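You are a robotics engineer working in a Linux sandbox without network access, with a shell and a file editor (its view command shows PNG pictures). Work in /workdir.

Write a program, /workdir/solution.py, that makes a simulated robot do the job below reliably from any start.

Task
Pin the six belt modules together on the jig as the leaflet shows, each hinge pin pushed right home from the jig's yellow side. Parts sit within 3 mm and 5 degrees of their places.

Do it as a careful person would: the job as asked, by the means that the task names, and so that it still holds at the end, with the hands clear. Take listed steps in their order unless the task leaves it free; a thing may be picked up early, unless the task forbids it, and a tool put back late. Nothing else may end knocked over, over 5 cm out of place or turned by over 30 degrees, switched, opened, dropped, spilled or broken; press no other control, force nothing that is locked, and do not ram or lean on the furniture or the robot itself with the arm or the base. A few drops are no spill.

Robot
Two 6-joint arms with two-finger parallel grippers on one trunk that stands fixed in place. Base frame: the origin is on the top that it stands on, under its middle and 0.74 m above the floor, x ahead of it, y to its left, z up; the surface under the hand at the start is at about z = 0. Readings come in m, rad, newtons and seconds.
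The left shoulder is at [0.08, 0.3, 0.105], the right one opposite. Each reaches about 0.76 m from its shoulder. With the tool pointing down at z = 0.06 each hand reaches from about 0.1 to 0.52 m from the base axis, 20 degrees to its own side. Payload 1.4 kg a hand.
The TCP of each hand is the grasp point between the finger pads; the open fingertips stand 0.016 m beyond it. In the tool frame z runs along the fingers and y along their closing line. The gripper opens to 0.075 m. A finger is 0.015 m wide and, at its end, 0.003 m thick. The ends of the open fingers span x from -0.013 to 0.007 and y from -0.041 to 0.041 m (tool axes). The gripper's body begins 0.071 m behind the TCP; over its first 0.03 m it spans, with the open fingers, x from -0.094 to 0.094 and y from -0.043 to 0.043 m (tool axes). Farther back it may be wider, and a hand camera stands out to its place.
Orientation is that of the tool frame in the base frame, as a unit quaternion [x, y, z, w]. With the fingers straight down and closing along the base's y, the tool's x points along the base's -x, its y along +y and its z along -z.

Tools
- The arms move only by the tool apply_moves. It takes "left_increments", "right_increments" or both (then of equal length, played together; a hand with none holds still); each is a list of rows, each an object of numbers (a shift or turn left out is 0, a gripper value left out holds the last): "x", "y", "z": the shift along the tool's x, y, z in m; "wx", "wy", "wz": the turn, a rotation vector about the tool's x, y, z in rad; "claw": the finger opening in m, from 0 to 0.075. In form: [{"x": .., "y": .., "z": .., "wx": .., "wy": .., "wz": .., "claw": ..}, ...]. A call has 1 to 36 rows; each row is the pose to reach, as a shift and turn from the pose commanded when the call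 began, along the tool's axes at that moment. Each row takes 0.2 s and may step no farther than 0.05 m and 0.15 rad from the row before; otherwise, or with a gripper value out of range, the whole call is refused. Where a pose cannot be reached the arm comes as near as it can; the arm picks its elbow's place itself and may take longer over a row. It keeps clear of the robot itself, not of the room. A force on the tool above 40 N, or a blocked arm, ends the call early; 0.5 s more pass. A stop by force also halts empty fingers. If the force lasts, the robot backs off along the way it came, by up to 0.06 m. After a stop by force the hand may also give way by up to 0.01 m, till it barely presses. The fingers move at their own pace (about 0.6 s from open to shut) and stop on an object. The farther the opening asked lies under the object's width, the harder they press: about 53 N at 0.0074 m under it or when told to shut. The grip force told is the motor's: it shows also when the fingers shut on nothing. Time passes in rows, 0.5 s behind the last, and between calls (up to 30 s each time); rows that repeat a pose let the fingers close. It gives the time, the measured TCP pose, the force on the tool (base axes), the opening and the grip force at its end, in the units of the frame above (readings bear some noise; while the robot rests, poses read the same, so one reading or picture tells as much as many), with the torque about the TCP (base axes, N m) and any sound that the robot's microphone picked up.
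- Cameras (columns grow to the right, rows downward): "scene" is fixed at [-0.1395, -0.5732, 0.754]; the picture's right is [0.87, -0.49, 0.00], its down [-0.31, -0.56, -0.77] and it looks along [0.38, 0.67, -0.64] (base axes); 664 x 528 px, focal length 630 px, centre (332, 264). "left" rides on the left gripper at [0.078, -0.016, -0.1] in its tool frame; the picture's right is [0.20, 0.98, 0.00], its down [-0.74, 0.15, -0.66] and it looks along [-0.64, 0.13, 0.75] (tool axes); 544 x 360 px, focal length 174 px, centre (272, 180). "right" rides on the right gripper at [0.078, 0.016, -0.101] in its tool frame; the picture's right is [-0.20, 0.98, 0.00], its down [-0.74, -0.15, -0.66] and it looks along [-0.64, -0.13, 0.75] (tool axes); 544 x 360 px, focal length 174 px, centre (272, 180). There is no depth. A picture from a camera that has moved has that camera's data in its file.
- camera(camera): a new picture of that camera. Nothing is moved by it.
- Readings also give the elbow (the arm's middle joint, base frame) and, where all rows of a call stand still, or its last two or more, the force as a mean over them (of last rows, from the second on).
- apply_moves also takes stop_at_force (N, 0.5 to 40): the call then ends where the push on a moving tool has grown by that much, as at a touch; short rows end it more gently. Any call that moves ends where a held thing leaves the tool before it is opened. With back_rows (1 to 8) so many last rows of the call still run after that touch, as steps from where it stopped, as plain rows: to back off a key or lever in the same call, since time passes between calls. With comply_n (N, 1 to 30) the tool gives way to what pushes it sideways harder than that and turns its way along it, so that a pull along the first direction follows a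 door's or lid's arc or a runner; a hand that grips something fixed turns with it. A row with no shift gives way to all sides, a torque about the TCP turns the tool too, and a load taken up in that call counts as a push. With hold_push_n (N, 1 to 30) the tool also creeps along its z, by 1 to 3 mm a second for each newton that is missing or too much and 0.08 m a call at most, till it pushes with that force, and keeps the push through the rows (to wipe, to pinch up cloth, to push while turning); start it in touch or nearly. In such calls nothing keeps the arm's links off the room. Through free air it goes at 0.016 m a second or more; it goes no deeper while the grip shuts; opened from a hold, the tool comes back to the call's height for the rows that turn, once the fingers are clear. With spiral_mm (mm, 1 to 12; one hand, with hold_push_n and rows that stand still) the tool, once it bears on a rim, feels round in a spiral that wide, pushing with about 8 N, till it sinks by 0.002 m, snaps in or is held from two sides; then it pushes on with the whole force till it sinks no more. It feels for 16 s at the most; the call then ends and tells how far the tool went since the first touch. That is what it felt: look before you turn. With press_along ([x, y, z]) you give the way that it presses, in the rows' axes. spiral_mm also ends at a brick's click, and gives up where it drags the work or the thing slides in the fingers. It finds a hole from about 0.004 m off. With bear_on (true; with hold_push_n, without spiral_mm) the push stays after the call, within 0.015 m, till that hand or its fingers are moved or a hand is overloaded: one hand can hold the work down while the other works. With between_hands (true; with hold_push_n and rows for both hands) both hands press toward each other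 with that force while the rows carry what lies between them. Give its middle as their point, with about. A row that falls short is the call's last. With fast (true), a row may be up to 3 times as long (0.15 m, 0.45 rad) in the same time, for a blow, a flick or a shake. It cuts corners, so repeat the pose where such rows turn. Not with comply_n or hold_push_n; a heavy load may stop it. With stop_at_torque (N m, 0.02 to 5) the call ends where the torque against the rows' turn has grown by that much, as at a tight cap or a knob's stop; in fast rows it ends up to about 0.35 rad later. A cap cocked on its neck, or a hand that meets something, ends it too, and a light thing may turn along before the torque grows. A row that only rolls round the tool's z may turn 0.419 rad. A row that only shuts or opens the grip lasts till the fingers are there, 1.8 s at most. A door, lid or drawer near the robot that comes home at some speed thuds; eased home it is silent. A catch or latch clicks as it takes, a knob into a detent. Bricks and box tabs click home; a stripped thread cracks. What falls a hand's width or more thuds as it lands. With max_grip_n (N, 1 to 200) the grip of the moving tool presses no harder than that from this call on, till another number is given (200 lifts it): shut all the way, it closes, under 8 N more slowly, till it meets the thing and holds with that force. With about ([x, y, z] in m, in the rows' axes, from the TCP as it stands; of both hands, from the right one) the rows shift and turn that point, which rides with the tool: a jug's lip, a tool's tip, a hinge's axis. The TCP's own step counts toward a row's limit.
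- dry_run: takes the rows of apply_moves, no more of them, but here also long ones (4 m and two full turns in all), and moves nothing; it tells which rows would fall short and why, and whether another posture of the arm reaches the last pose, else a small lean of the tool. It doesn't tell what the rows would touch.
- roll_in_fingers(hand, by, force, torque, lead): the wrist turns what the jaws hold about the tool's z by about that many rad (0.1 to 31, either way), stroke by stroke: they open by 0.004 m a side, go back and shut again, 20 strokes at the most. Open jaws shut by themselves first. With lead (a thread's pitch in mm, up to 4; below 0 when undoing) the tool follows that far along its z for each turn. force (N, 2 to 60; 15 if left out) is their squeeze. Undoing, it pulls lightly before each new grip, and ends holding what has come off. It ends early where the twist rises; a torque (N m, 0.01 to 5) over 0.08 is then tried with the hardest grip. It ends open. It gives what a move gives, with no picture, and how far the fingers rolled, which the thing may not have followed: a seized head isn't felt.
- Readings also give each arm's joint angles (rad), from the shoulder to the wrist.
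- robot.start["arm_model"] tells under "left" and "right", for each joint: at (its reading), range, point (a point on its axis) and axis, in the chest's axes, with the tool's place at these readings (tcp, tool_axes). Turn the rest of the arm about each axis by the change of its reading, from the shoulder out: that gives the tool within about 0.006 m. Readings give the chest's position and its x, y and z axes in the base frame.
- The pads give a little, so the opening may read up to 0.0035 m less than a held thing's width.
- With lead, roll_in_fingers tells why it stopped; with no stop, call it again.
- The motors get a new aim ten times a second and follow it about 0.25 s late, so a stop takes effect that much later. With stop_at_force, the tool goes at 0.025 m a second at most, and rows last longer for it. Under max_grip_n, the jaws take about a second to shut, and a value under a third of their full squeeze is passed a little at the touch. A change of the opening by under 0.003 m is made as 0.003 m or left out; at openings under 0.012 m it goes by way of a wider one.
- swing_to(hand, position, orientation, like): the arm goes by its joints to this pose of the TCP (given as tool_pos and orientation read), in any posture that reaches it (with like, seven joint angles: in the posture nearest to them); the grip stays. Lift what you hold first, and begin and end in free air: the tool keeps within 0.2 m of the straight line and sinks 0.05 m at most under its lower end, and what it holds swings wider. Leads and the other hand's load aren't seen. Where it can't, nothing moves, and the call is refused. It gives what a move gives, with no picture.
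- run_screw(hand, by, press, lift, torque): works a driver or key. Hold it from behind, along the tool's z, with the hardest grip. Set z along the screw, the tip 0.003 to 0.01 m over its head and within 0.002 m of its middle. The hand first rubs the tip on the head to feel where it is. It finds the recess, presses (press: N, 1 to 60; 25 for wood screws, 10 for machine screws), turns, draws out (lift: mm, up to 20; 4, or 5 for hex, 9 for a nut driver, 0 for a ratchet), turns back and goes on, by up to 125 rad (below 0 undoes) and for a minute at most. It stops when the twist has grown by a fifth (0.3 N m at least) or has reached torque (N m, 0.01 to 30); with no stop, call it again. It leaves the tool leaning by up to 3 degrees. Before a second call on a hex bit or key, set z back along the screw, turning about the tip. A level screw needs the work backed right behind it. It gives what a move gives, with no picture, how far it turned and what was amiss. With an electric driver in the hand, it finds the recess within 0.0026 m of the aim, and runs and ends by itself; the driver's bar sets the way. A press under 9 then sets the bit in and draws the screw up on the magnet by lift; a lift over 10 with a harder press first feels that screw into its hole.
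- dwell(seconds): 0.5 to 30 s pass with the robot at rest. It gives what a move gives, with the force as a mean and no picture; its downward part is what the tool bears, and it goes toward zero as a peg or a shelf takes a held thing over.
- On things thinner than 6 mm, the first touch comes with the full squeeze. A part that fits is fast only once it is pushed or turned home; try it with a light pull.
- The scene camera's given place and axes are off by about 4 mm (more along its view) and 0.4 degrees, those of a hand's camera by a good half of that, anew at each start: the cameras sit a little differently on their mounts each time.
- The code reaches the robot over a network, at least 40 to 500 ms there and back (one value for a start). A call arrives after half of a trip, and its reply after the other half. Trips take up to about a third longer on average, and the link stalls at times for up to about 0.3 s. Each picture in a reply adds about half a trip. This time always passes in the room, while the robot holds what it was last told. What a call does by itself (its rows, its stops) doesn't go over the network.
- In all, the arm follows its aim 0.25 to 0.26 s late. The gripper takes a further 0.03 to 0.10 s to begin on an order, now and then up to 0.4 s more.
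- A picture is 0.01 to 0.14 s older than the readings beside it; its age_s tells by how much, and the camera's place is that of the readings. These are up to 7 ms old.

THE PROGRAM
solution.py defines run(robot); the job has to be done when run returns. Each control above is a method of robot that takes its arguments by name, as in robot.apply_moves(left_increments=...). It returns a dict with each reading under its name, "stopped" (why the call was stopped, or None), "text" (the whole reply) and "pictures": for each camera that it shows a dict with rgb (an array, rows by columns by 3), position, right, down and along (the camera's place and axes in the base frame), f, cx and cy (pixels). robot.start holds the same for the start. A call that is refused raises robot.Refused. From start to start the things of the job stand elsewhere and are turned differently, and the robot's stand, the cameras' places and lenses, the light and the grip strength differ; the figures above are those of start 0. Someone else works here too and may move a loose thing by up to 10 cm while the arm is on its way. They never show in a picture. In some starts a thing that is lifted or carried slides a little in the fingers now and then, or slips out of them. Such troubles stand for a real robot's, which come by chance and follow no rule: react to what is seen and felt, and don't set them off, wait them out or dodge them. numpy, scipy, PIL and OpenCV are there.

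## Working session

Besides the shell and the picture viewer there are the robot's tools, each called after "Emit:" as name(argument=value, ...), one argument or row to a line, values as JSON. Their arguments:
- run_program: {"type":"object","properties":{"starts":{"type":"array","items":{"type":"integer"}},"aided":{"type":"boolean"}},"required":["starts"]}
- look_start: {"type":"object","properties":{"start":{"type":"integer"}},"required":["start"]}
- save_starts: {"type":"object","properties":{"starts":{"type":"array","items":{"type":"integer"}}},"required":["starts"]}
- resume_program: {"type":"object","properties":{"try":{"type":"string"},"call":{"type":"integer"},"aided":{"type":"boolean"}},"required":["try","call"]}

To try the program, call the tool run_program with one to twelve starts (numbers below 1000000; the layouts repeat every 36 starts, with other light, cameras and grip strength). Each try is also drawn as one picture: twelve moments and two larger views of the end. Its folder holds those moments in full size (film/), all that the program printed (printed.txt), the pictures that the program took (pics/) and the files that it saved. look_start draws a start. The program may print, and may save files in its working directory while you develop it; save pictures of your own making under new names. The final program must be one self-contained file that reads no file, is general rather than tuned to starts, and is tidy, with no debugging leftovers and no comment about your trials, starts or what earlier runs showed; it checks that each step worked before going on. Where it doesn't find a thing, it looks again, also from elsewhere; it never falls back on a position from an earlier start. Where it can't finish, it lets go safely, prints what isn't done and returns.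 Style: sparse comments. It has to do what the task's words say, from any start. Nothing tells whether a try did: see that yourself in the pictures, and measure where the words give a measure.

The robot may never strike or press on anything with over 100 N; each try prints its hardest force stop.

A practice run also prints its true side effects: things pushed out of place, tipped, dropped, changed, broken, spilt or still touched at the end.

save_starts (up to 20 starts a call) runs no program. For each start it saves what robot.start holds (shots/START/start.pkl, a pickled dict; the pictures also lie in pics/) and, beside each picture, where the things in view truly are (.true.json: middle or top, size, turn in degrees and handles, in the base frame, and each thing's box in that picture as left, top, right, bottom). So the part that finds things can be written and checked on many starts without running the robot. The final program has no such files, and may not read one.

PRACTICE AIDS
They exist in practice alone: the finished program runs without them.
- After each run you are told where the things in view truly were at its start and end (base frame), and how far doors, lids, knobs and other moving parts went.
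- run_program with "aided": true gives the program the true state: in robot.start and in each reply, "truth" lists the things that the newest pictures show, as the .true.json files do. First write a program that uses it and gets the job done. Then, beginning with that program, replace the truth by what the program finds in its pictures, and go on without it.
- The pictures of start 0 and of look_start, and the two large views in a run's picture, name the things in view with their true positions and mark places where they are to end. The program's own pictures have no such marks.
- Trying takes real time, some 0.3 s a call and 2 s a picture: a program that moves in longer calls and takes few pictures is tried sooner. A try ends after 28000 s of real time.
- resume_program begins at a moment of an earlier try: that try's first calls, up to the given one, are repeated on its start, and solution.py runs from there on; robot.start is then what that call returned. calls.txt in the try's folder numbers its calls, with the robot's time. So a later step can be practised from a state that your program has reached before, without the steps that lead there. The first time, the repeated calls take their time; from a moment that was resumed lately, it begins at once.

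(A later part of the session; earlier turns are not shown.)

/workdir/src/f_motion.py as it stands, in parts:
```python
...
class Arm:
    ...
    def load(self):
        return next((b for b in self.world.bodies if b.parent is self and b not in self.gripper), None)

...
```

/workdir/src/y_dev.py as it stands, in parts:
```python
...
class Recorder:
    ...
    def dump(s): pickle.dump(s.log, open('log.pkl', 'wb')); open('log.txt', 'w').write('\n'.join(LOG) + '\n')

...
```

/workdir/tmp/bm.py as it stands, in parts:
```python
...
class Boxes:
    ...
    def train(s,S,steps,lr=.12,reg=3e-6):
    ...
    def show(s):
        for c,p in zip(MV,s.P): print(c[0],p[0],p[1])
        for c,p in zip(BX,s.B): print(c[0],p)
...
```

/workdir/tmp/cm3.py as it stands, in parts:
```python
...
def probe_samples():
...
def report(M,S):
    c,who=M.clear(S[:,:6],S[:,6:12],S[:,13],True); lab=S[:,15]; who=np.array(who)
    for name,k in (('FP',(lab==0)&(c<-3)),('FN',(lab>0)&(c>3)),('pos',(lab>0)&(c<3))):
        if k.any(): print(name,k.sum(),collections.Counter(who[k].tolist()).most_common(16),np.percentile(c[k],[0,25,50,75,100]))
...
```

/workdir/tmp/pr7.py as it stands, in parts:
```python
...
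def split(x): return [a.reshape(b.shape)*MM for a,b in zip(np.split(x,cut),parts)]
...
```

```bash
cd /workdir && cat tmp/bm.py; cat src/y_dev.py src/z_run.py build.sh tmp/ck.py tmp/p2.py tmp/t.sh
```

```text
exec(open('/workdir/tmp/cm3.py').read().split("\nif __name__")[0])
MV=[('ftip',6,(2,1,10,4),(2,4,-16,5),4),('fmid',6,(-4,1,10,4),(-36,5,-22,4),5),('fa',6,(2,6,-12,4),(0,19,-58,7),4),('fb',6,(-26,8,-18,3),(-70,12,-60,12),5),
    ('p0',5,(-74,-22,-72,22),(-74,22,-72,22),4),('p1',5,(-44,-28,-78,16),(-44,28,-78,16),4),('p2',5,(-7,-28,-77,15),(-7,28,-77,15),5),
    ('rod',5,(-10,0,-115,7),(60,-16,-120,6),6),('cam',5,(80,-18,-115,13),(86,-18,-109,13),2),
    ('l5',4,(0,0,-5,28),(0,0,60,33),3),('l4',3,(0,-10,0,37),(0,10,0,37),2),('l4b',3,(-25,0,40,30),(-70,0,78,26),3),('fore',2,(-60,0,75,32),(-60,0,215,28),6)]
# name, frame, centre, half, radius
BX=[('base',7,(0,0,30),(32,96,32),12),('t0',0,(5,0,75),(22,22,12),18),('t1',0,(20,0,105),(18,28,18),22),('up0',1,(0,0,40),(15,22,40),22),('up1',1,(0,0,160),(10,12,90),20),
    ('tr0',8,(0,0,15),(25,25,15),30),('tr1',8,(0,0,65),(10,10,20),28),('pole',18,(0,0,240),(2,2,240),22)]
POLE=pose([-.008,0,.11],rot(-.335*Y))
class Boxes:
    def __init__(s):
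        s.P0=np.array([[c[2],c[3]] for c in MV],float); s.P=s.P0.copy(); s.B0=np.array([np.r_[b[2],b[3],b[4]] for b in BX],float); s.B=s.B0.copy(); s.m=np.zeros(1)
        W=[];fr=[];nm=[]
        for i,c in enumerate(MV):
            for t in np.linspace(0,1,c[4]):
                w=np.zeros((len(MV),2)); w[i]=1-t,t; W.append(w.ravel()); fr.append(c[1]); nm.append(c[0])
        s.W=np.array(W);fr=np.array(fr);s.nm=np.array(nm); fing=np.flatnonzero(fr==6)
        s.ia=np.r_[np.arange(len(fr)),fing]; s.fa=np.r_[fr,np.full(len(fing),9)]
        fb=np.array([b[1] for b in BX]); own=np.flatnonzero(np.isin(fb,(0,1,7))); s.ib=np.r_[np.arange(len(BX)),own]; s.fb=np.r_[fb,fb[own]+10]
        s.cls=np.isin(s.fb,(10,11)); s.mask=np.where(np.isin(s.fa,(2,3))[:,None]&(s.fb==1)[None],1e3,0).astype(np.float32)
    def frames(s,q,qo,claw):
        F=np.zeros((len(q),19,3,4),np.float32); F[:,:18]=Model.frames(s,q,qo,claw); F[:,18]=POLE[:3]*[1,1,1,1e3]; return F
    def dist(s,F):
        A=(s.W@s.P.reshape(-1,4)).astype(np.float32); a=np.empty((len(F),len(s.ia),3),np.float32); B=s.B[s.ib].astype(np.float32)
        for k in np.unique(s.fa): a[:,s.fa==k]=A[s.ia[s.fa==k],:3]@F[:,k,:,:3].swapaxes(1,2)+F[:,k,None,:,3]
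        G=F[:,s.fb]; loc=((a[:,None]-G[:,:,None,:,3])@G[...,:3]).swapaxes(1,2)-B[:,:3]
        e=abs(loc)-B[:,3:6]; d=norm(np.maximum(e,0))+np.minimum(e.max(-1),0)-B[:,6]-A[s.ia,3][:,None]+s.mask
        return d,loc,e
    def clear(s,q,qo,claw,who=False):
        q=np.atleast_2d(q); qo=np.broadcast_to(qo,q.shape); claw=np.broadcast_to(claw,len(q)); out=[];arg=[]
        for i in range(0,len(q),1000):
            d=s.dist(s.frames(q[i:i+1000],qo[i:i+1000],claw[i:i+1000]))[0]; d=d.reshape(len(d),-1); out.append(d.min(1)); arg.append(d.argmin(1))
        out,arg=np.concatenate(out),np.concatenate(arg)
        if who: return out,[s.nm[s.ia[k//len(s.ib)]]+'-'+('o' if 18>s.fb[k%len(s.ib)]>=10 else '')+BX[s.ib[k%len(s.ib)]][0] for k in arg]
        return out
    def train(s,S,steps,lr=.12,reg=3e-6):
        rng=np.random.default_rng(0); lab=S[:,15].astype(int); F=s.frames(S[:,:6],S[:,6:12],S[:,13]); m1=0;m2=0
        for it in range(steps):
            if it%400==0: c=s.clear(S[:,:6],S[:,6:12],S[:,13]); neg=np.flatnonzero((lab==0)&(c<10)); pos=np.flatnonzero((lab>0)&(c>-10))
            k=np.r_[rng.choice(neg,200),rng.choice(pos,150)]; d,loc,e=s.dist(F[k]); l=lab[k]
            d+=(1e3*(((l==1)[:,None]&s.cls)|((l==2)[:,None]&~s.cls))).astype(np.float32)[:,None]
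            i,j=np.divmod(d.reshape(len(k),-1).argmin(1),d.shape[2]); r=np.arange(len(k)); dm=d[r,i,j]; loc,e=loc[r,i,j],e[r,i,j]
            y=np.where(l>0,-1,1); T=max(3-2.8*it/steps,.8)
            g=-y/(1+np.exp(np.clip(y*dm/T,-30,30)))/(1+np.maximum(-y*dm,0)/8)/len(k)
            w=np.where(e.max(1,keepdims=True)>0,unit(np.maximum(e,0)),e==e.max(1,keepdims=True)); u=w*np.sign(loc)
            world=np.einsum('nij,nj->ni',F[k,s.fb[j],:,:3],u); GA=np.zeros((len(s.W),4)); GB=np.zeros(s.B.shape)
            np.add.at(GA,s.ia[i],g[:,None]*np.c_[np.einsum('nij,ni->nj',F[k,s.fa[i],:,:3],world),-np.ones(len(k))])
            np.add.at(GB,s.ib[j],g[:,None]*np.c_[-u,-w,-np.ones(len(k))])
            G=np.r_[(s.W.T@GA).ravel()+reg*(s.P-s.P0).ravel(),(GB+reg*(s.B-s.B0)).ravel()]
            m1=.9*m1+.1*G; m2=.99*m2+.01*G*G; st=lr*(1-.95*it/steps)*m1/(np.sqrt(m2/(1-.99**(it+1)))+2e-4)
            s.P-=st[:s.P.size].reshape(s.P.shape); s.B-=st[s.P.size:].reshape(s.B.shape); s.B[:,3:]=np.maximum(s.B[:,3:],0); s.P[...,3]=np.maximum(s.P[...,3],0)
    def show(s):
        for c,p in zip(MV,s.P): print(c[0],p[0],p[1])
        for c,p in zip(BX,s.B): print(c[0],p)
if __name__=='__main__':
    P=probe_samples(); G=np.load('/workdir/tmp/G.npz'); S=G['S'][(G['G'].min((1,2))<.06)|(G['S'][:,15]>0)]
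    A=np.vstack([P,S[::3]]) if sys.argv[1]=='a' else P
    M=Boxes(); M.train(A,8000); M.show(); report(M,P); report(M,S); pickle.dump((M.P,M.B),open(f'/workdir/tmp/bm_{sys.argv[1]}.pkl','wb'))


# ---- development only
import pickle, time as _time
np.set_printoptions(precision=1, suppress=True, linewidth=220)
USUAL = {h + k for h in SIDE for k in ('_tool_pos', '_width', '_orientation', '_joint angles', '_finger_force', '_elbow', '_torque', '_wrist_force', '_mean force', " joints allow a turn about the tool's z of")} | {'chest position', 'chest axes', 'truth', 'text', 'pictures', 'stopped', 'arm_model', 'taken', 'clock'}
class Recorder:
    def __init__(s, robot):
        s.robot, s.log, s.Refused = robot, [], robot.Refused
        s.start = robot.start; s.truth = robot.start.get('truth'); s.keep('start', {}, robot.start)
    def keep(s, name, k, r):
        r = dict(r)
        if r.get('truth'): s.truth = r['truth']
        if 'pictures' in r: r['pictures'] = {c: {**p, 'rgb': cv2.imencode('.png', p['rgb'])[1]} for c, p in r['pictures'].items()}
        s.log.append((name, k, r))
        if name != 'dry_run' and (r.get('stopped') or set(r) - USUAL): log('   !!', len(s.log) - 1 + s.offset, name, r.get('stopped'), {k: r[k] for k in set(r) - USUAL})
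    def __getattr__(s, name):
        def call(**k):
            try: r = getattr(s.robot, name)(**k)
            except s.Refused as why:
                s.log.append(('refused ' + name, k, {'text': str(why)})); log('   !! refused', len(s.log) - 1 + s.offset, name, str(why)[:200]); raise
            s.keep(name, k, r); return r
        return call
    def dump(s): pickle.dump(s.log, open('log.pkl', 'wb')); open('log.txt', 'w').write('\n'.join(LOG) + '\n')

def state_of(sc):
    ids = {id(x): i for i, x in enumerate(sc.unknowns + sc.arms)}
    return dict(cov=sc.cov.astype(np.float64), u=[(u.value, getattr(u, 'present', None), ids.get(id(getattr(u, 'parent', None)))) for u in sc.unknowns],
                arms=[(a.read, a.width, a.command, a.latest) for a in sc.arms], table={k: table_colour(v) for k, v in sc.samples.items()})
def set_state(sc, st):
    L = sc.unknowns + sc.arms; sc.cov = st['cov'].copy()
    for u, (v, p, par) in zip(sc.unknowns, st['u']):
        u.value = v
        if p is not None: u.present = p; u.parent = None if par is None else L[par]
    for a, s in zip(sc.arms, st['arms']): a.read, a.width, a.command, a.latest = s
    sc.samples = {k: [np.tile(v, (100, 100, 1))] * 4 for k, v in st['table'].items()}
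_view = Scene.view
def _v(sc, arm=None):
    st = state_of(sc); v = _view(sc, arm)
    if hasattr(sc.robot, 'log') and isinstance(sc.robot, Recorder):
        sc.robot.log[-1][1]['state'] = st; v.n = len(sc.robot.log) - 1 + sc.robot.offset
    return v
Scene.view = _v
Recorder.offset = 0
_fit = Scene.fit
def _f(sc, view, body, *a, **k):
    ok = _fit(sc, view, body, *a, **k); f = Fit.last
    log(f'      [{getattr(view, "n", "")}] {body.kind} {"ok" if ok else "FAIL"} e{f.edge_score:.2f} c{f.colour_score:.2f} n{f.length:.0f}', f.step[view.camera.parent.play.slot] * 1e3 if view.camera.parent and body.parent is None else '')
    return ok
Scene.fit = _f
_run = Fit.run
def _r(f, *a, **k):
    Fit.last = f; return _run(f, *a, **k)
Fit.run = _r
LOG = []
def log(*a):
    LOG.append(' '.join(map(str, a)))
def checkpoint(job, name):
    r = job.scene.robot; n = len(r.log) - 1 + r.offset
    pickle.dump((n, state_of(job.scene)), open(f'ck_{n}.pkl', 'wb')); log('CHECKPOINT', name, n)
def resumed(robot, run, name):
    log = pickle.load(open(f'/workdir/runs/{run}/log.pkl', 'rb'))
    start = dict(log[0][2]); start['pictures'] = {c: {**p, 'rgb': cv2.imdecode(p['rgb'], 1)} for c, p in start['pictures'].items()}
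    n, st = pickle.load(open(f'/workdir/runs/{run}/ck_{name}.pkl', 'rb'))[:2]
    class R:
        def __getattr__(s, k): return getattr(robot, k)
    r = R(); r.start = start
    rec = Recorder(r); rec.offset = n
    job = Job(rec); set_state(job.scene, st)
    return rec, job

RESUME = None
def run(robot):
    if RESUME: robot, job = resumed(robot, *RESUME)
    else: robot = Recorder(robot); job = Job(robot)
    try:
        if RESUME: job.start = lambda: None
        try:
            job.work()
        except Trouble as why:
            print("Stopped:", why)
        job.finish()
        print('troubles', sum(l.startswith('TROUBLE') for l in LOG), 'calls', len(robot.log))
    finally: robot.dump()
#!/bin/sh
cd /workdir; cat src/[a-x]_*.py src/y_dev.py src/z_run.py > solution.py; python -c "import ast;ast.parse(open('solution.py').read())"
"""offline job from a checkpoint, with a robot that accepts every dry run"""
exec(open('/workdir/tmp/lib.py').read())
exec(open('/workdir/src/y_dev.py').read().split('_view = Scene.view')[0])
log=print
def job_at(run,n):
    L=pickle.load(open(f'/workdir/runs/{run}/log.pkl','rb'))
    class R:
        Refused=KeyError; start=unpack(L[0][2])
        def dry_run(**k): return {'text':'ok'}
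        def apply_moves(**k): raise End()
    job=Job(R); set_state(job.scene,pickle.load(open(f'/workdir/runs/{run}/ck_{n}.pkl','rb'))[1])
    def go(arm,path,*a,**k): arm.assume(path[-1]-(arm.q-arm.read),arm.width); arm.latest=arm.read,arm.width; arm.command=tool_pose(arm.hand,arm.read)
    Arm.go=go
    return job
exec(open('/workdir/tmp/ck.py').read())
import sys,time
run=sys.argv[1]
_settle=settle
def settle(chains,patience=80):
    r=_settle(chains,patience)
    if r[1] and len(r[1][0])>1:
        for ways,way in zip(sum(r[1],[]),r[2]):
            arm=ways.scene.arms[way[0]]
            if not ways.stations: continue
            qs=np.array([joints_for(arm.hand,t[way[1:]]) for t,_ in ways.stations])
            print('   ',arm.hand,tuple(map(int,way)),round(ways.costs[way],2),'slack',np.round(slack(qs-arm.bias.value).min(),2),np.round(qs[-1]*100),'room',np.array([arm.room(q[None],w,alone=True,ignore=ways.scene.pins)[:,0] for q,(_,w) in zip(qs,ways.stations)]).min(0)*1e3)
    return r
for n in sys.argv[2:]:
    job=job_at(run,n); t=time.time()
    name,step,number=[s for s in job.todo() if s[1]][0]
    job.take=job.feed_pin=job.seat_module=job.push_pin=job.set_down=lambda *a: (_ for _ in ()).throw(End())
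    try: step(number,0)
    except End: pass
    except Trouble as w: print('T',w)
    print(n,name,round(time.time()-t,1))
#!/bin/bash
# t.sh run [context]: troubles of all starts of a run
for d in /workdir/runs/$1*; do echo "=== $(basename $d)"; grep -v "^      \[.* ok\|miss\|load True [01]\|fed [0-9]\|seat \|at part\|seated True\|CHECKPOINT\|   refused" $d/log.txt | sed 's/np.int64//g; s/\(\.[0-9][0-9]\)[0-9]*/\1/g; s/hand out of reach, approached as far as the arm can//' | cut -c1-200 | grep -B${2:-2} TROUBLE | uniq; done
```

```bash
cd /workdir && cat > tmp/bm2.py <<'E'
exec(open('/workdir/tmp/bm.py').read().split("\nif __name__")[0])
P=probe_samples(); G=np.load('/workdir/tmp/G.npz'); S=G['S'][(G['G'].min((1,2))<.06)|(G['S'][:,15]>0)]
M=Boxes(); M.P,M.B=pickle.load(open('/workdir/tmp/bm_a.pkl','rb'))
report(M,P); report(M,S)
src=open('/workdir/tmp/bm.py').read()
import textwrap
tr=src[src.index('    def train'):src.index('    def show')].replace("s.B[:,3:]=np.maximum","s.B[:,1]=0; s.P[10:,:,1]=s.P0[10:,:,1]; s.B[:,3:]=np.maximum")
exec(textwrap.dedent(tr)); Boxes.train=train
M.train(np.vstack([P,S[::3]]),6000,lr=.08); M.P=M.P.round(); M.B=M.B.round(); M.show(); report(M,P); report(M,S); pickle.dump((M.P,M.B),open('/workdir/tmp/bm_c.pkl','wb'))
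E
OMP_NUM_THREADS=1 timeout 550 python tmp/bm2.py; grep -h "out of reach" runs/026*/log.txt | head -5; cat tmp/fp.py; cat tmp/lib.py
```

```text
Counter({'safe refused': 2098, "the arm would meet the robot's body": 1076, 'every row is in reach': 277, 'the arm would meet the other arm': 231})
FP 271 [('ftip-obase', 46), ('ftip-base', 39), ('fmid-obase', 23), ('cam-base', 19), ('fb-obase', 17), ('l4b-oup1', 13), ('fa-base', 12), ('p0-obase', 11), ('fa-obase', 11), ('cam-obase', 9), ('fb-base', 8), ('fmid-base', 7), ('p0-base', 7), ('cam-t0', 5), ('ftip-ot0', 4), ('fmid-ot0', 4)] [-15.  -5.  -4.  -3.  -3.]
FN 139 [('ftip-obase', 30), ('fmid-obase', 17), ('fb-obase', 9), ('ftip-base', 8), ('ftip-ot0', 6), ('l4b-oup1', 6), ('cam-obase', 6), ('cam-t1', 5), ('p0-obase', 5), ('fb-base', 4), ('p0-base', 4), ('p0-ot0', 3), ('cam-base', 3), ('l4b-tr1', 3), ('p2-base', 3), ('l5-obase', 2)] [ 3.  3.  4.  5. 32.]
pos 4103 [('ftip-obase', 437), ('fmid-obase', 297), ('cam-up0', 235), ('fb-obase', 225), ('ftip-base', 222), ('fa-t1', 215), ('l4b-oup1', 192), ('fa-obase', 190), ('ftip-ot0', 160), ('cam-t1', 125), ('p2-t1', 121), ('fa-base', 116), ('fb-base', 112), ('cam-up1', 94), ('fmid-base', 87), ('p0-obase', 73)] [-23.  -5.  -3.  -1.   3.]
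FP 286 [('ftip-base', 106), ('ftip-obase', 102), ('ftip-ot0', 30), ('fmid-obase', 23), ('fa-obase', 9), ('fmid-base', 7), ('ftip-t1', 4), ('fmid-ot0', 3), ('fa-ot0', 1), ('fb-obase', 1)] [-12.  -6.  -5.  -4.  -3.]
FN 307 [('ftip-t1', 67), ('ftip-obase', 62), ('fmid-obase', 47), ('fa-obase', 42), ('l4b-oup1', 36), ('fa-t1', 12), ('fb-base', 8), ('fb-oup1', 6), ('ftip-base', 5), ('ftip-ot0', 5), ('fmid-base', 4), ('p0-oup1', 4), ('fa-up0', 2), ('fb-obase', 2), ('fa-oup1', 2), ('fa-base', 1)] [ 3.  4.  6.  8. 77.]
pos 3826 [('ftip-t1', 604), ('fmid-obase', 595), ('ftip-obase', 564), ('fa-t1', 559), ('ftip-ot0', 474), ('ftip-base', 215), ('fa-obase', 157), ('fb-oup1', 109), ('fmid-ot0', 109), ('fa-ot0', 79), ('fb-obase', 59), ('fb-oup0', 58), ('fmid-oup0', 49), ('fmid-base', 35), ('l4b-oup1', 27), ('fa-base', 26)] [-27.  -9.  -5.  -2.   3.]
ftip [2. 1. 9. 9.] [ -0.   9. -15.   7.]
fmid [-8. -1. 11.  6.] [-36.   9. -30.  10.]
fa [ 2.  1. -5.  9.] [  0.  23. -63.   9.]
fb [-20.   8. -31.  10.] [-79.  13. -63.  20.]
p0 [-71. -20. -83.  28.] [-76.  23. -72.  21.]
p1 [-41. -27. -81.  18.] [-43.  27. -77.  17.]
p2 [ -6. -20. -78.  21.] [ -9.  32. -80.  16.]
rod [  -9.    5. -115.    9.] [  65.  -18. -125.    9.]
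cam [  81.  -19. -110.   19.] [  98.  -15. -109.    6.]
l5 [ -0.  -0. -10.  32.] [ 1. -1. 60. 31.]
l4 [ -2. -10.   7.  43.] [ 6. 10.  0. 42.]
l4b [-24.   0.  42.  36.] [-70.   0.  77.  33.]
fore [-58.   0.  76.  39.] [-58.   0. 216.  32.]
base [-0.  0. 44. 20. 86.  0. 19.]
t0 [10.  0. 84.  1. 29.  4. 28.]
t1 [ 21.   0. 104.   8.   2.   4.  36.]
up0 [-0.  0. 22.  7.  6. 21. 35.]
up1 [ -1.   0. 160.   5.   6.  90.  27.]
tr0 [-5.  0. 17. 17. 11. 17. 36.]
tr1 [-1.  0. 65.  8.  6. 20. 21.]
pole [ -2.   0. 239.   8.   3. 241.  13.]
FP 222 [('ftip-obase', 22), ('l4b-oup1', 18), ('cam-up0', 17), ('ftip-base', 14), ('l4b-oup0', 10), ('p0-base', 9), ('fb-obase', 9), ('fmid-obase', 9), ('fa-t1', 8), ('cam-t0', 7), ('fa-base', 7), ('p0-obase', 6), ('cam-base', 6), ('ftip-tr0', 6), ('p2-base', 5), ('fb-oup0', 5)] [-9. -5. -4. -3. -3.]
FN 156 [('fmid-obase', 27), ('ftip-obase', 20), ('fb-obase', 15), ('cam-obase', 11), ('l4b-oup1', 10), ('fb-base', 8), ('ftip-base', 8), ('fa-obase', 5), ('cam-up0', 5), ('p0-base', 5), ('p0-obase', 5), ('fa-base', 4), ('p0-ot0', 4), ('cam-base', 4), ('ftip-ot0', 3), ('cam-t0', 3)] [ 3.  3.  4.  5. 30.]
pos 4086 [('ftip-obase', 450), ('fmid-obase', 288), ('cam-up0', 280), ('fb-obase', 217), ('fa-t1', 208), ('ftip-base', 208), ('l4b-oup1', 192), ('fa-obase', 173), ('ftip-ot0', 165), ('p2-t1', 123), ('fa-base', 117), ('cam-t1', 107), ('fb-base', 102), ('cam-up1', 96), ('fb-oup0', 95), ('fmid-base', 85)] [-21.  -6.  -3.  -1.   3.]
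FP 246 [('ftip-obase', 96), ('ftip-base', 85), ('ftip-ot0', 19), ('ftip-t1', 15), ('fmid-obase', 11), ('fa-t1', 4), ('fmid-oup0', 4), ('fmid-base', 3), ('ftip-oup0', 3), ('fa-obase', 3), ('fa-oup0', 2), ('fb-oup0', 1)] [-10.  -5.  -4.  -4.  -3.]
FN 298 [('ftip-obase', 62), ('ftip-t1', 60), ('fmid-obase', 49), ('l4b-oup1', 37), ('fa-obase', 33), ('fa-t1', 13), ('fb-base', 8), ('fb-oup1', 8), ('ftip-base', 4), ('ftip-ot0', 4), ('fmid-base', 3), ('fb-obase', 3), ('fa-oup0', 3), ('fa-up0', 2), ('ftip-oup0', 2), ('fa-oup1', 2)] [ 3.  4.  6.  7. 77.]
pos 3835 [('ftip-t1', 747), ('fmid-obase', 595), ('ftip-obase', 592), ('ftip-ot0', 463), ('fa-t1', 418), ('ftip-base', 214), ('fa-obase', 123), ('fb-oup1', 105), ('fmid-ot0', 96), ('fa-oup0', 68), ('fb-oup0', 62), ('fmid-oup0', 62), ('fb-obase', 57), ('ftip-oup0', 42), ('fmid-base', 41), ('fa-ot0', 40)] [-27.  -9.  -5.  -3.   3.]
   !! 1925 apply_moves None {'right hand out of reach, approached as far as the arm can': "row 1 (row 1: the arm would meet the robot's body; short by 0.004 m and 0.0 rad)"}
TROUBLE pin 3 is not home the right arm was stopped: out of reach
   !! 2680 apply_moves None {'right hand out of reach, approached as far as the arm can': "row 2 (row 2: the arm would meet the robot's body; short by 0.01 m and 0.0 rad)"}
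TROUBLE pin 3 is not home the right arm was stopped: out of reach
   !! 2693 apply_moves None {'right hand out of reach, approached as far as the arm can': "row 1 (row 1: the arm would meet the robot's body; short by 0.006 m and 0.0 rad)"}
"""offline pin planning with a fake oracle: fp.py berth_mm jx jy hinges..."""
exec(open('/workdir/tmp/lib.py').read())
def log(*a):
    if 'refused' not in a[0]: print('   ',*a)
class R: start=pickle.load(open('/workdir/shots/13/start.pkl','rb'))
def ideal(jx,jy):
    job=Job(R); sc=job.scene
    sc.jig.put(level(jx,jy,0),np.zeros(6)); sc.rack.put(level(jx+.0154,jy-.289,0),np.zeros(6))
    for p,c in zip(sc.pins,CRADLES): p.put(pose(c),np.zeros(6),sc.rack)
    for k,m in enumerate(sc.modules): m.put(seat(k),np.zeros(6),sc.jig)
    for a in sc.arms: a.assume(PARKED,OPEN)
    return job,sc
Ways.works=lambda s,w:np.isfinite(s.costs[w])
def desc(k):
    g=PIN.grips[k]; return f"{'B' if g[0,0]>0 else 'A'}{-np.degrees(np.arcsin(g[0,2]))*(1 if g[0,0]<0 else -1):.0f}{'head' if k<40 else 'shaft'}"
if __name__=='__main__':
  for jx,jy,hs in eval(sys.argv[1]):
    job,sc=ideal(jx,jy); P=job.planner
    for n in hs:
        print('JIG',jx,jy,'hinge',n,'y %.3f'%(jy+HINGES[n]))
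        for out in LET_GO[[0,2,3]]:
            home,behind=(sc.hinge(n,d)@PUSHERS[0] for d in (0,out+5*MM)); W=P.ways([(t[None],0) for t in (raised(behind,ABOVE),behind,home)],PUSHERS[1]); s=''
            for a,arm in enumerate(sc.arms):
                ks=np.flatnonzero(np.isfinite(W.costs[a,0]))
                if len(ks):
                    b=arm.room(joints_for(arm.hand,behind[ks]),0,alone=True)[2]; k=ks[b.argmax()]
                    s+=f" {arm.hand} n={len(ks)} best berth {b.max()*1e3:.0f} lean {k//44*10-30} roll {k//4%11*15-75} yaw {k%4*90} cost {W.costs[a,0,k]:.1f};"
            print('  push from',out,s)
        W=P.feeding(n,PIN.grips,np.zeros(4))
        for a,arm in enumerate(sc.arms):
            for lo,hi in ((0,40),(40,80)):
                v,k=np.nonzero(np.isfinite(W.costs[a,:,lo:hi])); k=k+lo
                if len(k):
                    b=arm.room(joints_for(arm.hand,W.stations[1][0][v,k]),.012,alone=True)[2]; o=np.argsort(-b+v*1e-9)[:40]; seen=[]
                    for i in o:
                        if (k[i],v[i]%15) not in [x[:2] for x in seen] and len(seen)<3: seen.append((k[i],v[i]%15,f"{desc(k[i])} roll {v[i]%15*10-70} to {LET_GO[v[i]//15]*1e3:.0f} berth {b[i]*1e3:.0f} c{W.costs[a,v[i],k[i]]:.1f}"))
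                    print('  feed',arm.hand,len(k),' | '.join(x[2] for x in seen))
import glob,pickle,time,sys,json
exec(compile(''.join(open(f).read() for f in sorted(glob.glob('/workdir/src/[a-x]_*.py'))),'/workdir/solution.py','exec'))
np.set_printoptions(precision=1,suppress=True,linewidth=220)
def unpack(r):
    if 'pictures' in r: r={**r,'pictures':{c:{**p,'rgb':cv2.imdecode(p['rgb'],1)} for c,p in r['pictures'].items()}}
    return r
class End(Exception): pass
class Replay:
    Refused=KeyError
    def __init__(s,run):
        s.log=pickle.load(open(f'/workdir/runs/{run}/log.pkl','rb')); s.start=unpack(s.log[0][2]); s.k=0
    def __getattr__(s,name):
        def call(**k):
            s.k+=1
            if s.k>=len(s.log) or s.log[s.k][0]!=name: raise End(f'{s.k} {name}')
            return unpack(s.log[s.k][2])
        return call
def overlay(view,bodies,sc=2,gam=.7):
    im=cv2.resize(((view.rgb[:,:,::-1]/255.)**gam*255).astype(np.uint8),None,fx=sc,fy=sc,interpolation=cv2.INTER_CUBIC)
    for b in bodies:
        if b.kind=='leaflet':
            u=(view.project(carry(b.pose,[(0,y,0) for y in np.linspace(-.21,.21,80)]+[(.41*z,y,z) for y in(-.21,.21) for z in np.linspace(0,.26,30)]))+.5)*sc
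        else:
            f=Fit(view,[b]); u=(f.lay(b,f.edges()[0][1])[1]+.5)*sc
        for p in u:
            if abs(p).max()<9000: cv2.circle(im,tuple(p.astype(int)),int(sc>=4),(255,0,255),-1)
    return im
def tile(ims,cols,size,out='/workdir/tmp/a.png'):
    R=[]
    for im in ims:
        k=min(size[0]/im.shape[1],size[1]/im.shape[0]); im=cv2.resize(im,None,fx=k,fy=k,interpolation=cv2.INTER_AREA if k<1 else cv2.INTER_LINEAR)[:size[1],:size[0]]
        R.append(cv2.copyMakeBorder(im,0,size[1]-im.shape[0],0,size[0]-im.shape[1],0))
    while len(R)%cols: R.append(R[0]*0)
    cv2.imwrite(out,np.vstack([np.hstack(R[k:k+cols]) for k in range(0,len(R),cols)]))
def truths(n):
    T={}
    for c in ['scene','left','right']:
        for x in json.load(open(f'/workdir/shots/{n%36}/pics/000_{c}.true.json'))['things']: T[(x['name'],tuple(x['centre']))]=x
    return list(T.values())
def yaw(T): return np.degrees(np.arctan2(T[1,0],T[0,0]))
```

```bash
cd /workdir && cat src/c_shapes.py src/d_belief.py
```

```text
# ---------------------------------------------------------------- shapes (drawn in mm)

MM = 0.001
TABLE, WHITE, BLUE, YELLOW, ORANGE, DARK, STEEL, OTHER = range(8)


def box(x0, x1, y0, y1, z0, z1):
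    return np.array(list(itertools.product((x0, x1), (y0, y1), (z0, z1))), float)


def lathe(profile, y=0.0, sides=16):
    angles = (np.arange(sides) + .5) * 2 * np.pi / sides
    return np.array([(x, y + 1.006 * r * np.cos(a), 1.006 * r * np.sin(a)) for x, r in profile for a in angles])


class Solid:
    """A convex piece of one colour."""

    def __init__(self, corners, colour, outlined=True):
        self.corners, self.colour, self.edges = corners * MM, colour, []
        hull = ConvexHull(self.corners)
        self.planes = np.unique(hull.equations.round(7), axis=0)
        self.centre = self.corners.mean(0)
        self.radius = norm(self.corners - self.centre).max()
        normals = hull.equations[:, :3]
        for i, k in itertools.product(range(len(normals) * outlined), range(3)):
            j = hull.neighbors[i, k]
            if j > i and normals[i] @ normals[j] < .9999:
                self.edges.append((*self.corners[np.delete(hull.simplices[i], k)], normals[i], normals[j]))

    def outside(self, points):
        """A lower bound of the distance; below zero inside."""
        beyond = norm(np.maximum(np.maximum(self.corners.min(0) - points, points - self.corners.max(0)), 0))
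        return np.maximum((points @ self.planes[:, :3].T + self.planes[:, 3]).max(-1), np.where(beyond > 0, beyond, -1))

    def entry(self, origin, rays):
        slope = rays @ self.planes[:, :3].T
        with np.errstate(divide="ignore", invalid="ignore"):
            t = -(self.planes[:, :3] @ origin + self.planes[:, 3]) / slope
        near, far = np.where(slope < 0, t, 0).max(1), np.where(slope > 0, t, np.inf).min(1)
        return np.where(near < far - 1e-4, near, np.inf)


class Shape:
    """Solids with sample points on their edges, and coarser blocks to keep clear of."""

    def __init__(self, solids, blocks=(), spacing=1.5 * MM):
        self.solids, self.blocks = solids, [Solid(b, OTHER, False) for b in blocks]
        self.corners = np.vstack([s.corners for s in solids])
        samples = [np.zeros((0, 13))]
        for solid in solids:
            twins = [s for s in solids if s is not solid and s.colour == solid.colour]
            rows = [np.r_[a + (b - a) * (k + .5) / n, unit(b - a), n1, n2, norm(b - a) / n]
                    for a, b, n1, n2 in solid.edges for n in [round(norm(b - a) / spacing)] for k in range(n)]
            rows = np.reshape(rows, (-1, 13))
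            for twin in twins:
                rows = rows[twin.outside(rows[:, :3]) > 1e-5]
            samples.append(rows)
        self.points, self.tangents, self.faces_a, self.faces_b, lengths = np.split(np.vstack(samples), [3, 6, 9, 12], 1)
        self.lengths = lengths[:, 0]


def module_shape(colour):
    """x runs along the hinges; the origin is the middle of the slot."""
    solids, blocks = [], [box(-27.5, 27.5, -10.2, 10.2, -8, 8)]
    for turn in ([1, 1, 1], [-1, -1, 1]):
        solids += [Solid(box(11, 27.5, -10.2, 10.2, -7.9, 7.9) * turn, colour),
                   Solid(box(-11, 11, 5, 10.2, -7.9, 7.9) * turn, colour)]
        for x in (23.3, 4.65, -14.):
            solids += [Solid(lathe([(x - 4.2, 7.6), (x + 4.2, 7.6)], 19.1) * turn, colour),
                       Solid(box(x - 4.2, x + 4.2, 10.2, 19.1, -7.45, 7.45) * turn, colour, False)]
        blocks.append(lathe([(-18.2, 7.8), (27.5, 7.8)], 19.1, 8) * turn)
    if colour == BLUE:
        blocks.append(box(-26.8, 26.8, -2.3, 2.3, 7.9, 35.9))
        solids.append(Solid(blocks[-1], colour))
    return Shape(solids, blocks)


def jig_shape():
    blocks = [box(-29.6, 29.6, -149.7, 149.7, 0, 5.1), box(-17.9, 17.9, -124.6, 124.6, 5.1, 35.2)]
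    solids = [Solid(b, DARK) for b in blocks]
    solids += [Solid(box(-29.7, -17.9, -125, 125, 5.1, 5.3), YELLOW), Solid(box(-18.1, -17.9, -125, 125, 5.7, 29.5), YELLOW)]
    for y in PEGS / MM:
        peg = np.vstack([box(-10.5, 10.5, -4.5, 4.5, 35.2, 43.2), box(-8.65, 8.65, -2.7, 2.7, 49.4, 49.4)])
        solids.append(Solid(peg + y * Y, STEEL))
    return Shape(solids, blocks + [box(-10.5, 10.5, -99.5, 99.5, 35.2, 49.4)], 2 * MM)


def pin_shape():
    """x runs from the head to the tip."""
    head, shaft = [(-34, 6), (-22, 6)], [(-22, 2.58), (28, 2.58), (34, 1.2)]
    return Shape([Solid(lathe(head), ORANGE), Solid(lathe(shaft, sides=12), STEEL)],
                 [lathe(head, sides=8), lathe(shaft, sides=8)], 1.0 * MM)


def rack_shape():
    rails = (-23.7, -17.8), (17.3, 23)
    blocks = [box(-24.1, 26.5, -104.6, 104.6, .8, 3.7)] + [box(*x, -104.5, 104.5, 3.7, 17.1) for x in rails]
    middles = [y * Y for y in CRADLES[:, 1] / MM]
    lugs = [box(*x, 3.6 * side, 6.1 * side, 17.1, 20.8) + y for x in rails for y in middles for side in (1, -1)]
    return Shape([Solid(b, DARK) for b in blocks + lugs], blocks + [box(*rails[0], -6.5, 6.5, 17, 22) + y for y in middles], 2 * MM)


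def leaflet_shape():
    """The printed side faces -x; the origin is the middle of its foot."""
    prism = np.array([(x, y, z) for y in (-210, 210) for x, z in ((0, 0), (193, 0), (116, 265), (108, 265))], float)
    return Shape([Solid(prism, OTHER, False)], [prism])


def finger_shape(side):
    """In the tool's axes, with the pad at y = 0."""
    cuts = [[(6, 0, 14.2), (6, 2.7, 14.2), (-5.8, 0, 13.3), (-5.8, 2.7, 13.3)],
            [(6.4, .7, -12.8), (6.4, 7.3, -12.8), (-29.6, .9, -12.8), (-29.6, 3.6, -12.8)],
            [(6.4, 3.4, -54.5), (6.4, 24.8, -54.5), (-57.5, 2.3, -54.5), (-57.5, 5, -54.5)]]
    solids = [Solid(np.array(a + b) * [1, side, 1], DARK) for a, b in zip(cuts, cuts[1:])]
    blocks = [np.array(cuts[0] + cuts[1]), np.vstack([box(-31, 6.4, 1, 9, -12.8, -12.8), box(-60, 6.4, 3, 25, -54.5, -54.5)])]
    return Shape(solids + [Solid(box(-60, 8, 1, 27, -71, -54.5) * [1, side, 1], DARK, False)], blocks, 2 * MM)


PEGS = (2.5 - np.arange(6)) * 38 * MM
HINGES = (PEGS[1:] + PEGS[:-1]) / 2
BELT = (WHITE, BLUE, WHITE, WHITE, BLUE, WHITE)     # the leaflet's order, from the left
BELT_HEIGHT, BELT_HALF_WIDTH, MODULE_HALF_HEIGHT = 43.2 * MM, 27.5 * MM, 8 * MM
PIN_HALF, PIN_NECK, HEAD_MIDDLE, HEAD_RADIUS = 34 * MM, -22 * MM, -28 * MM, 6 * MM
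CRADLES = np.array([(-3.4, y, 20.6) for y in (86, 41, 0, -45, -86)]) * MM

SHAPES = {WHITE: module_shape(WHITE), BLUE: module_shape(BLUE), ORANGE: pin_shape(), "jig": jig_shape(),
          "rack": rack_shape(), "leaflet": leaflet_shape(), "finger+": finger_shape(1), "finger-": finger_shape(-1),
          "palm": Shape([Solid(box(-94, 12, -45, 45, -92, -57), DARK, False)])}


# ---------------------------------------------------------------- what is believed to be where

class Unknown:
    """Six numbers of the belief."""

    def __init__(self, world, value, sigma):
        self.world, self.value = world, value
        self.slot = slice(len(world.cov), len(world.cov) + 6)
        world.cov = np.pad(world.cov, (0, 6))
        world.unknowns.append(self)
        self.forget(sigma)

    def forget(self, sigma):
        self.fade(0.0, sigma)

    def fade(self, kept, sigma):
        cov = self.world.cov
        cov[self.slot] *= kept
        cov[:, self.slot] *= kept
        self.doubt(np.sqrt(1 - kept ** 2) * np.asarray(sigma))

    def doubt(self, sigma):
        self.world.cov[self.slot, self.slot] += np.diag(np.square(sigma))

    def shift(self, step):
        self.value = self.value + step


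class Body(Unknown):
    """A pose on a parent (a body, an arm, or None for the table), uncertain in its own axes."""

    def __init__(self, world, kind, T, sigma, parent=None):
        super().__init__(world, T, sigma)
        self.kind, self.parent, self.present = kind, parent, kind is not None

    @property
    def shape(self):
        return SHAPES[self.kind]

    @property
    def pose(self):
        return self.value if self.parent is None else self.parent.pose @ self.value

    @property
    def place(self):
        return self.pose[:3, 3]

    def put(self, T, sigma, parent=None):
        self.value, self.parent, self.present = T, parent, True
        self.forget(sigma)

    def rock(self, pivot, sigma):
        """Doubts the turn about a point of its own."""
        A = twist_at(pivot)[:, 3:] * sigma
        self.world.cov[self.slot, self.slot] += A @ A.T

    def shift(self, step):
        self.value = self.value @ pose(step[:3], rot(step[3:]))

    def sway(self):
        """How the body moves, as a twist about the base origin, with each number of the belief."""
        H = np.zeros((6, len(self.world.cov))) if self.parent is None else self.parent.sway()
        H[:, self.slot] += twist_at(self.place) @ np.kron(np.eye(2), self.pose[:3, :3])
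        return H


def twist_at(point):
    A = np.eye(6)
    A[:3, 3:] = skew(point)
    return A


def spread(along, up, tilt, yaw):
    return np.array([along, along, up, tilt, tilt, yaw])


class World:
    def __init__(self):
        self.cov, self.unknowns, self.arms = np.zeros((0, 0)), [], []

    @property
    def bodies(self):
        return [u for u in self.unknowns if isinstance(u, Body) and u.present]

    def shift(self, step):
        for unknown in self.unknowns:
            if step[unknown.slot].any():
                unknown.shift(step[unknown.slot])

    def save(self):
        return self.cov.copy(), [dict(vars(u)) for u in self.unknowns]

    def restore(self, saved):
        self.cov = saved[0].copy()
        for unknown, state in zip(self.unknowns, saved[1]):
            vars(unknown).update(state)


def cast(bodies, origin, rays):
    """For unit rays: the distance to what is hit first, its colour and its number in bodies (-1: none)."""
    with np.errstate(divide="ignore"):
        depth = np.where(rays[:, 2] < 0, (-MM - origin[2]) / rays[:, 2], 9.0)
    colour, owner = np.where(rays[:, 2] < 0, TABLE, OTHER), np.full(len(rays), -1)
    for number, body in enumerate(bodies):
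        T = inv(body.pose)
        start, local = carry(T, origin), rays @ T[:3, :3].T
        for solid in body.shape.solids:
            toward = solid.centre - start
            near = np.flatnonzero((local @ toward) ** 2 > toward @ toward - solid.radius ** 2)
            if len(near):
                entry = solid.entry(start, local[near])
                first = entry < depth[near]
                depth[near[first]], colour[near[first]], owner[near[first]] = entry[first], solid.colour, number
    return depth, colour, owner
```

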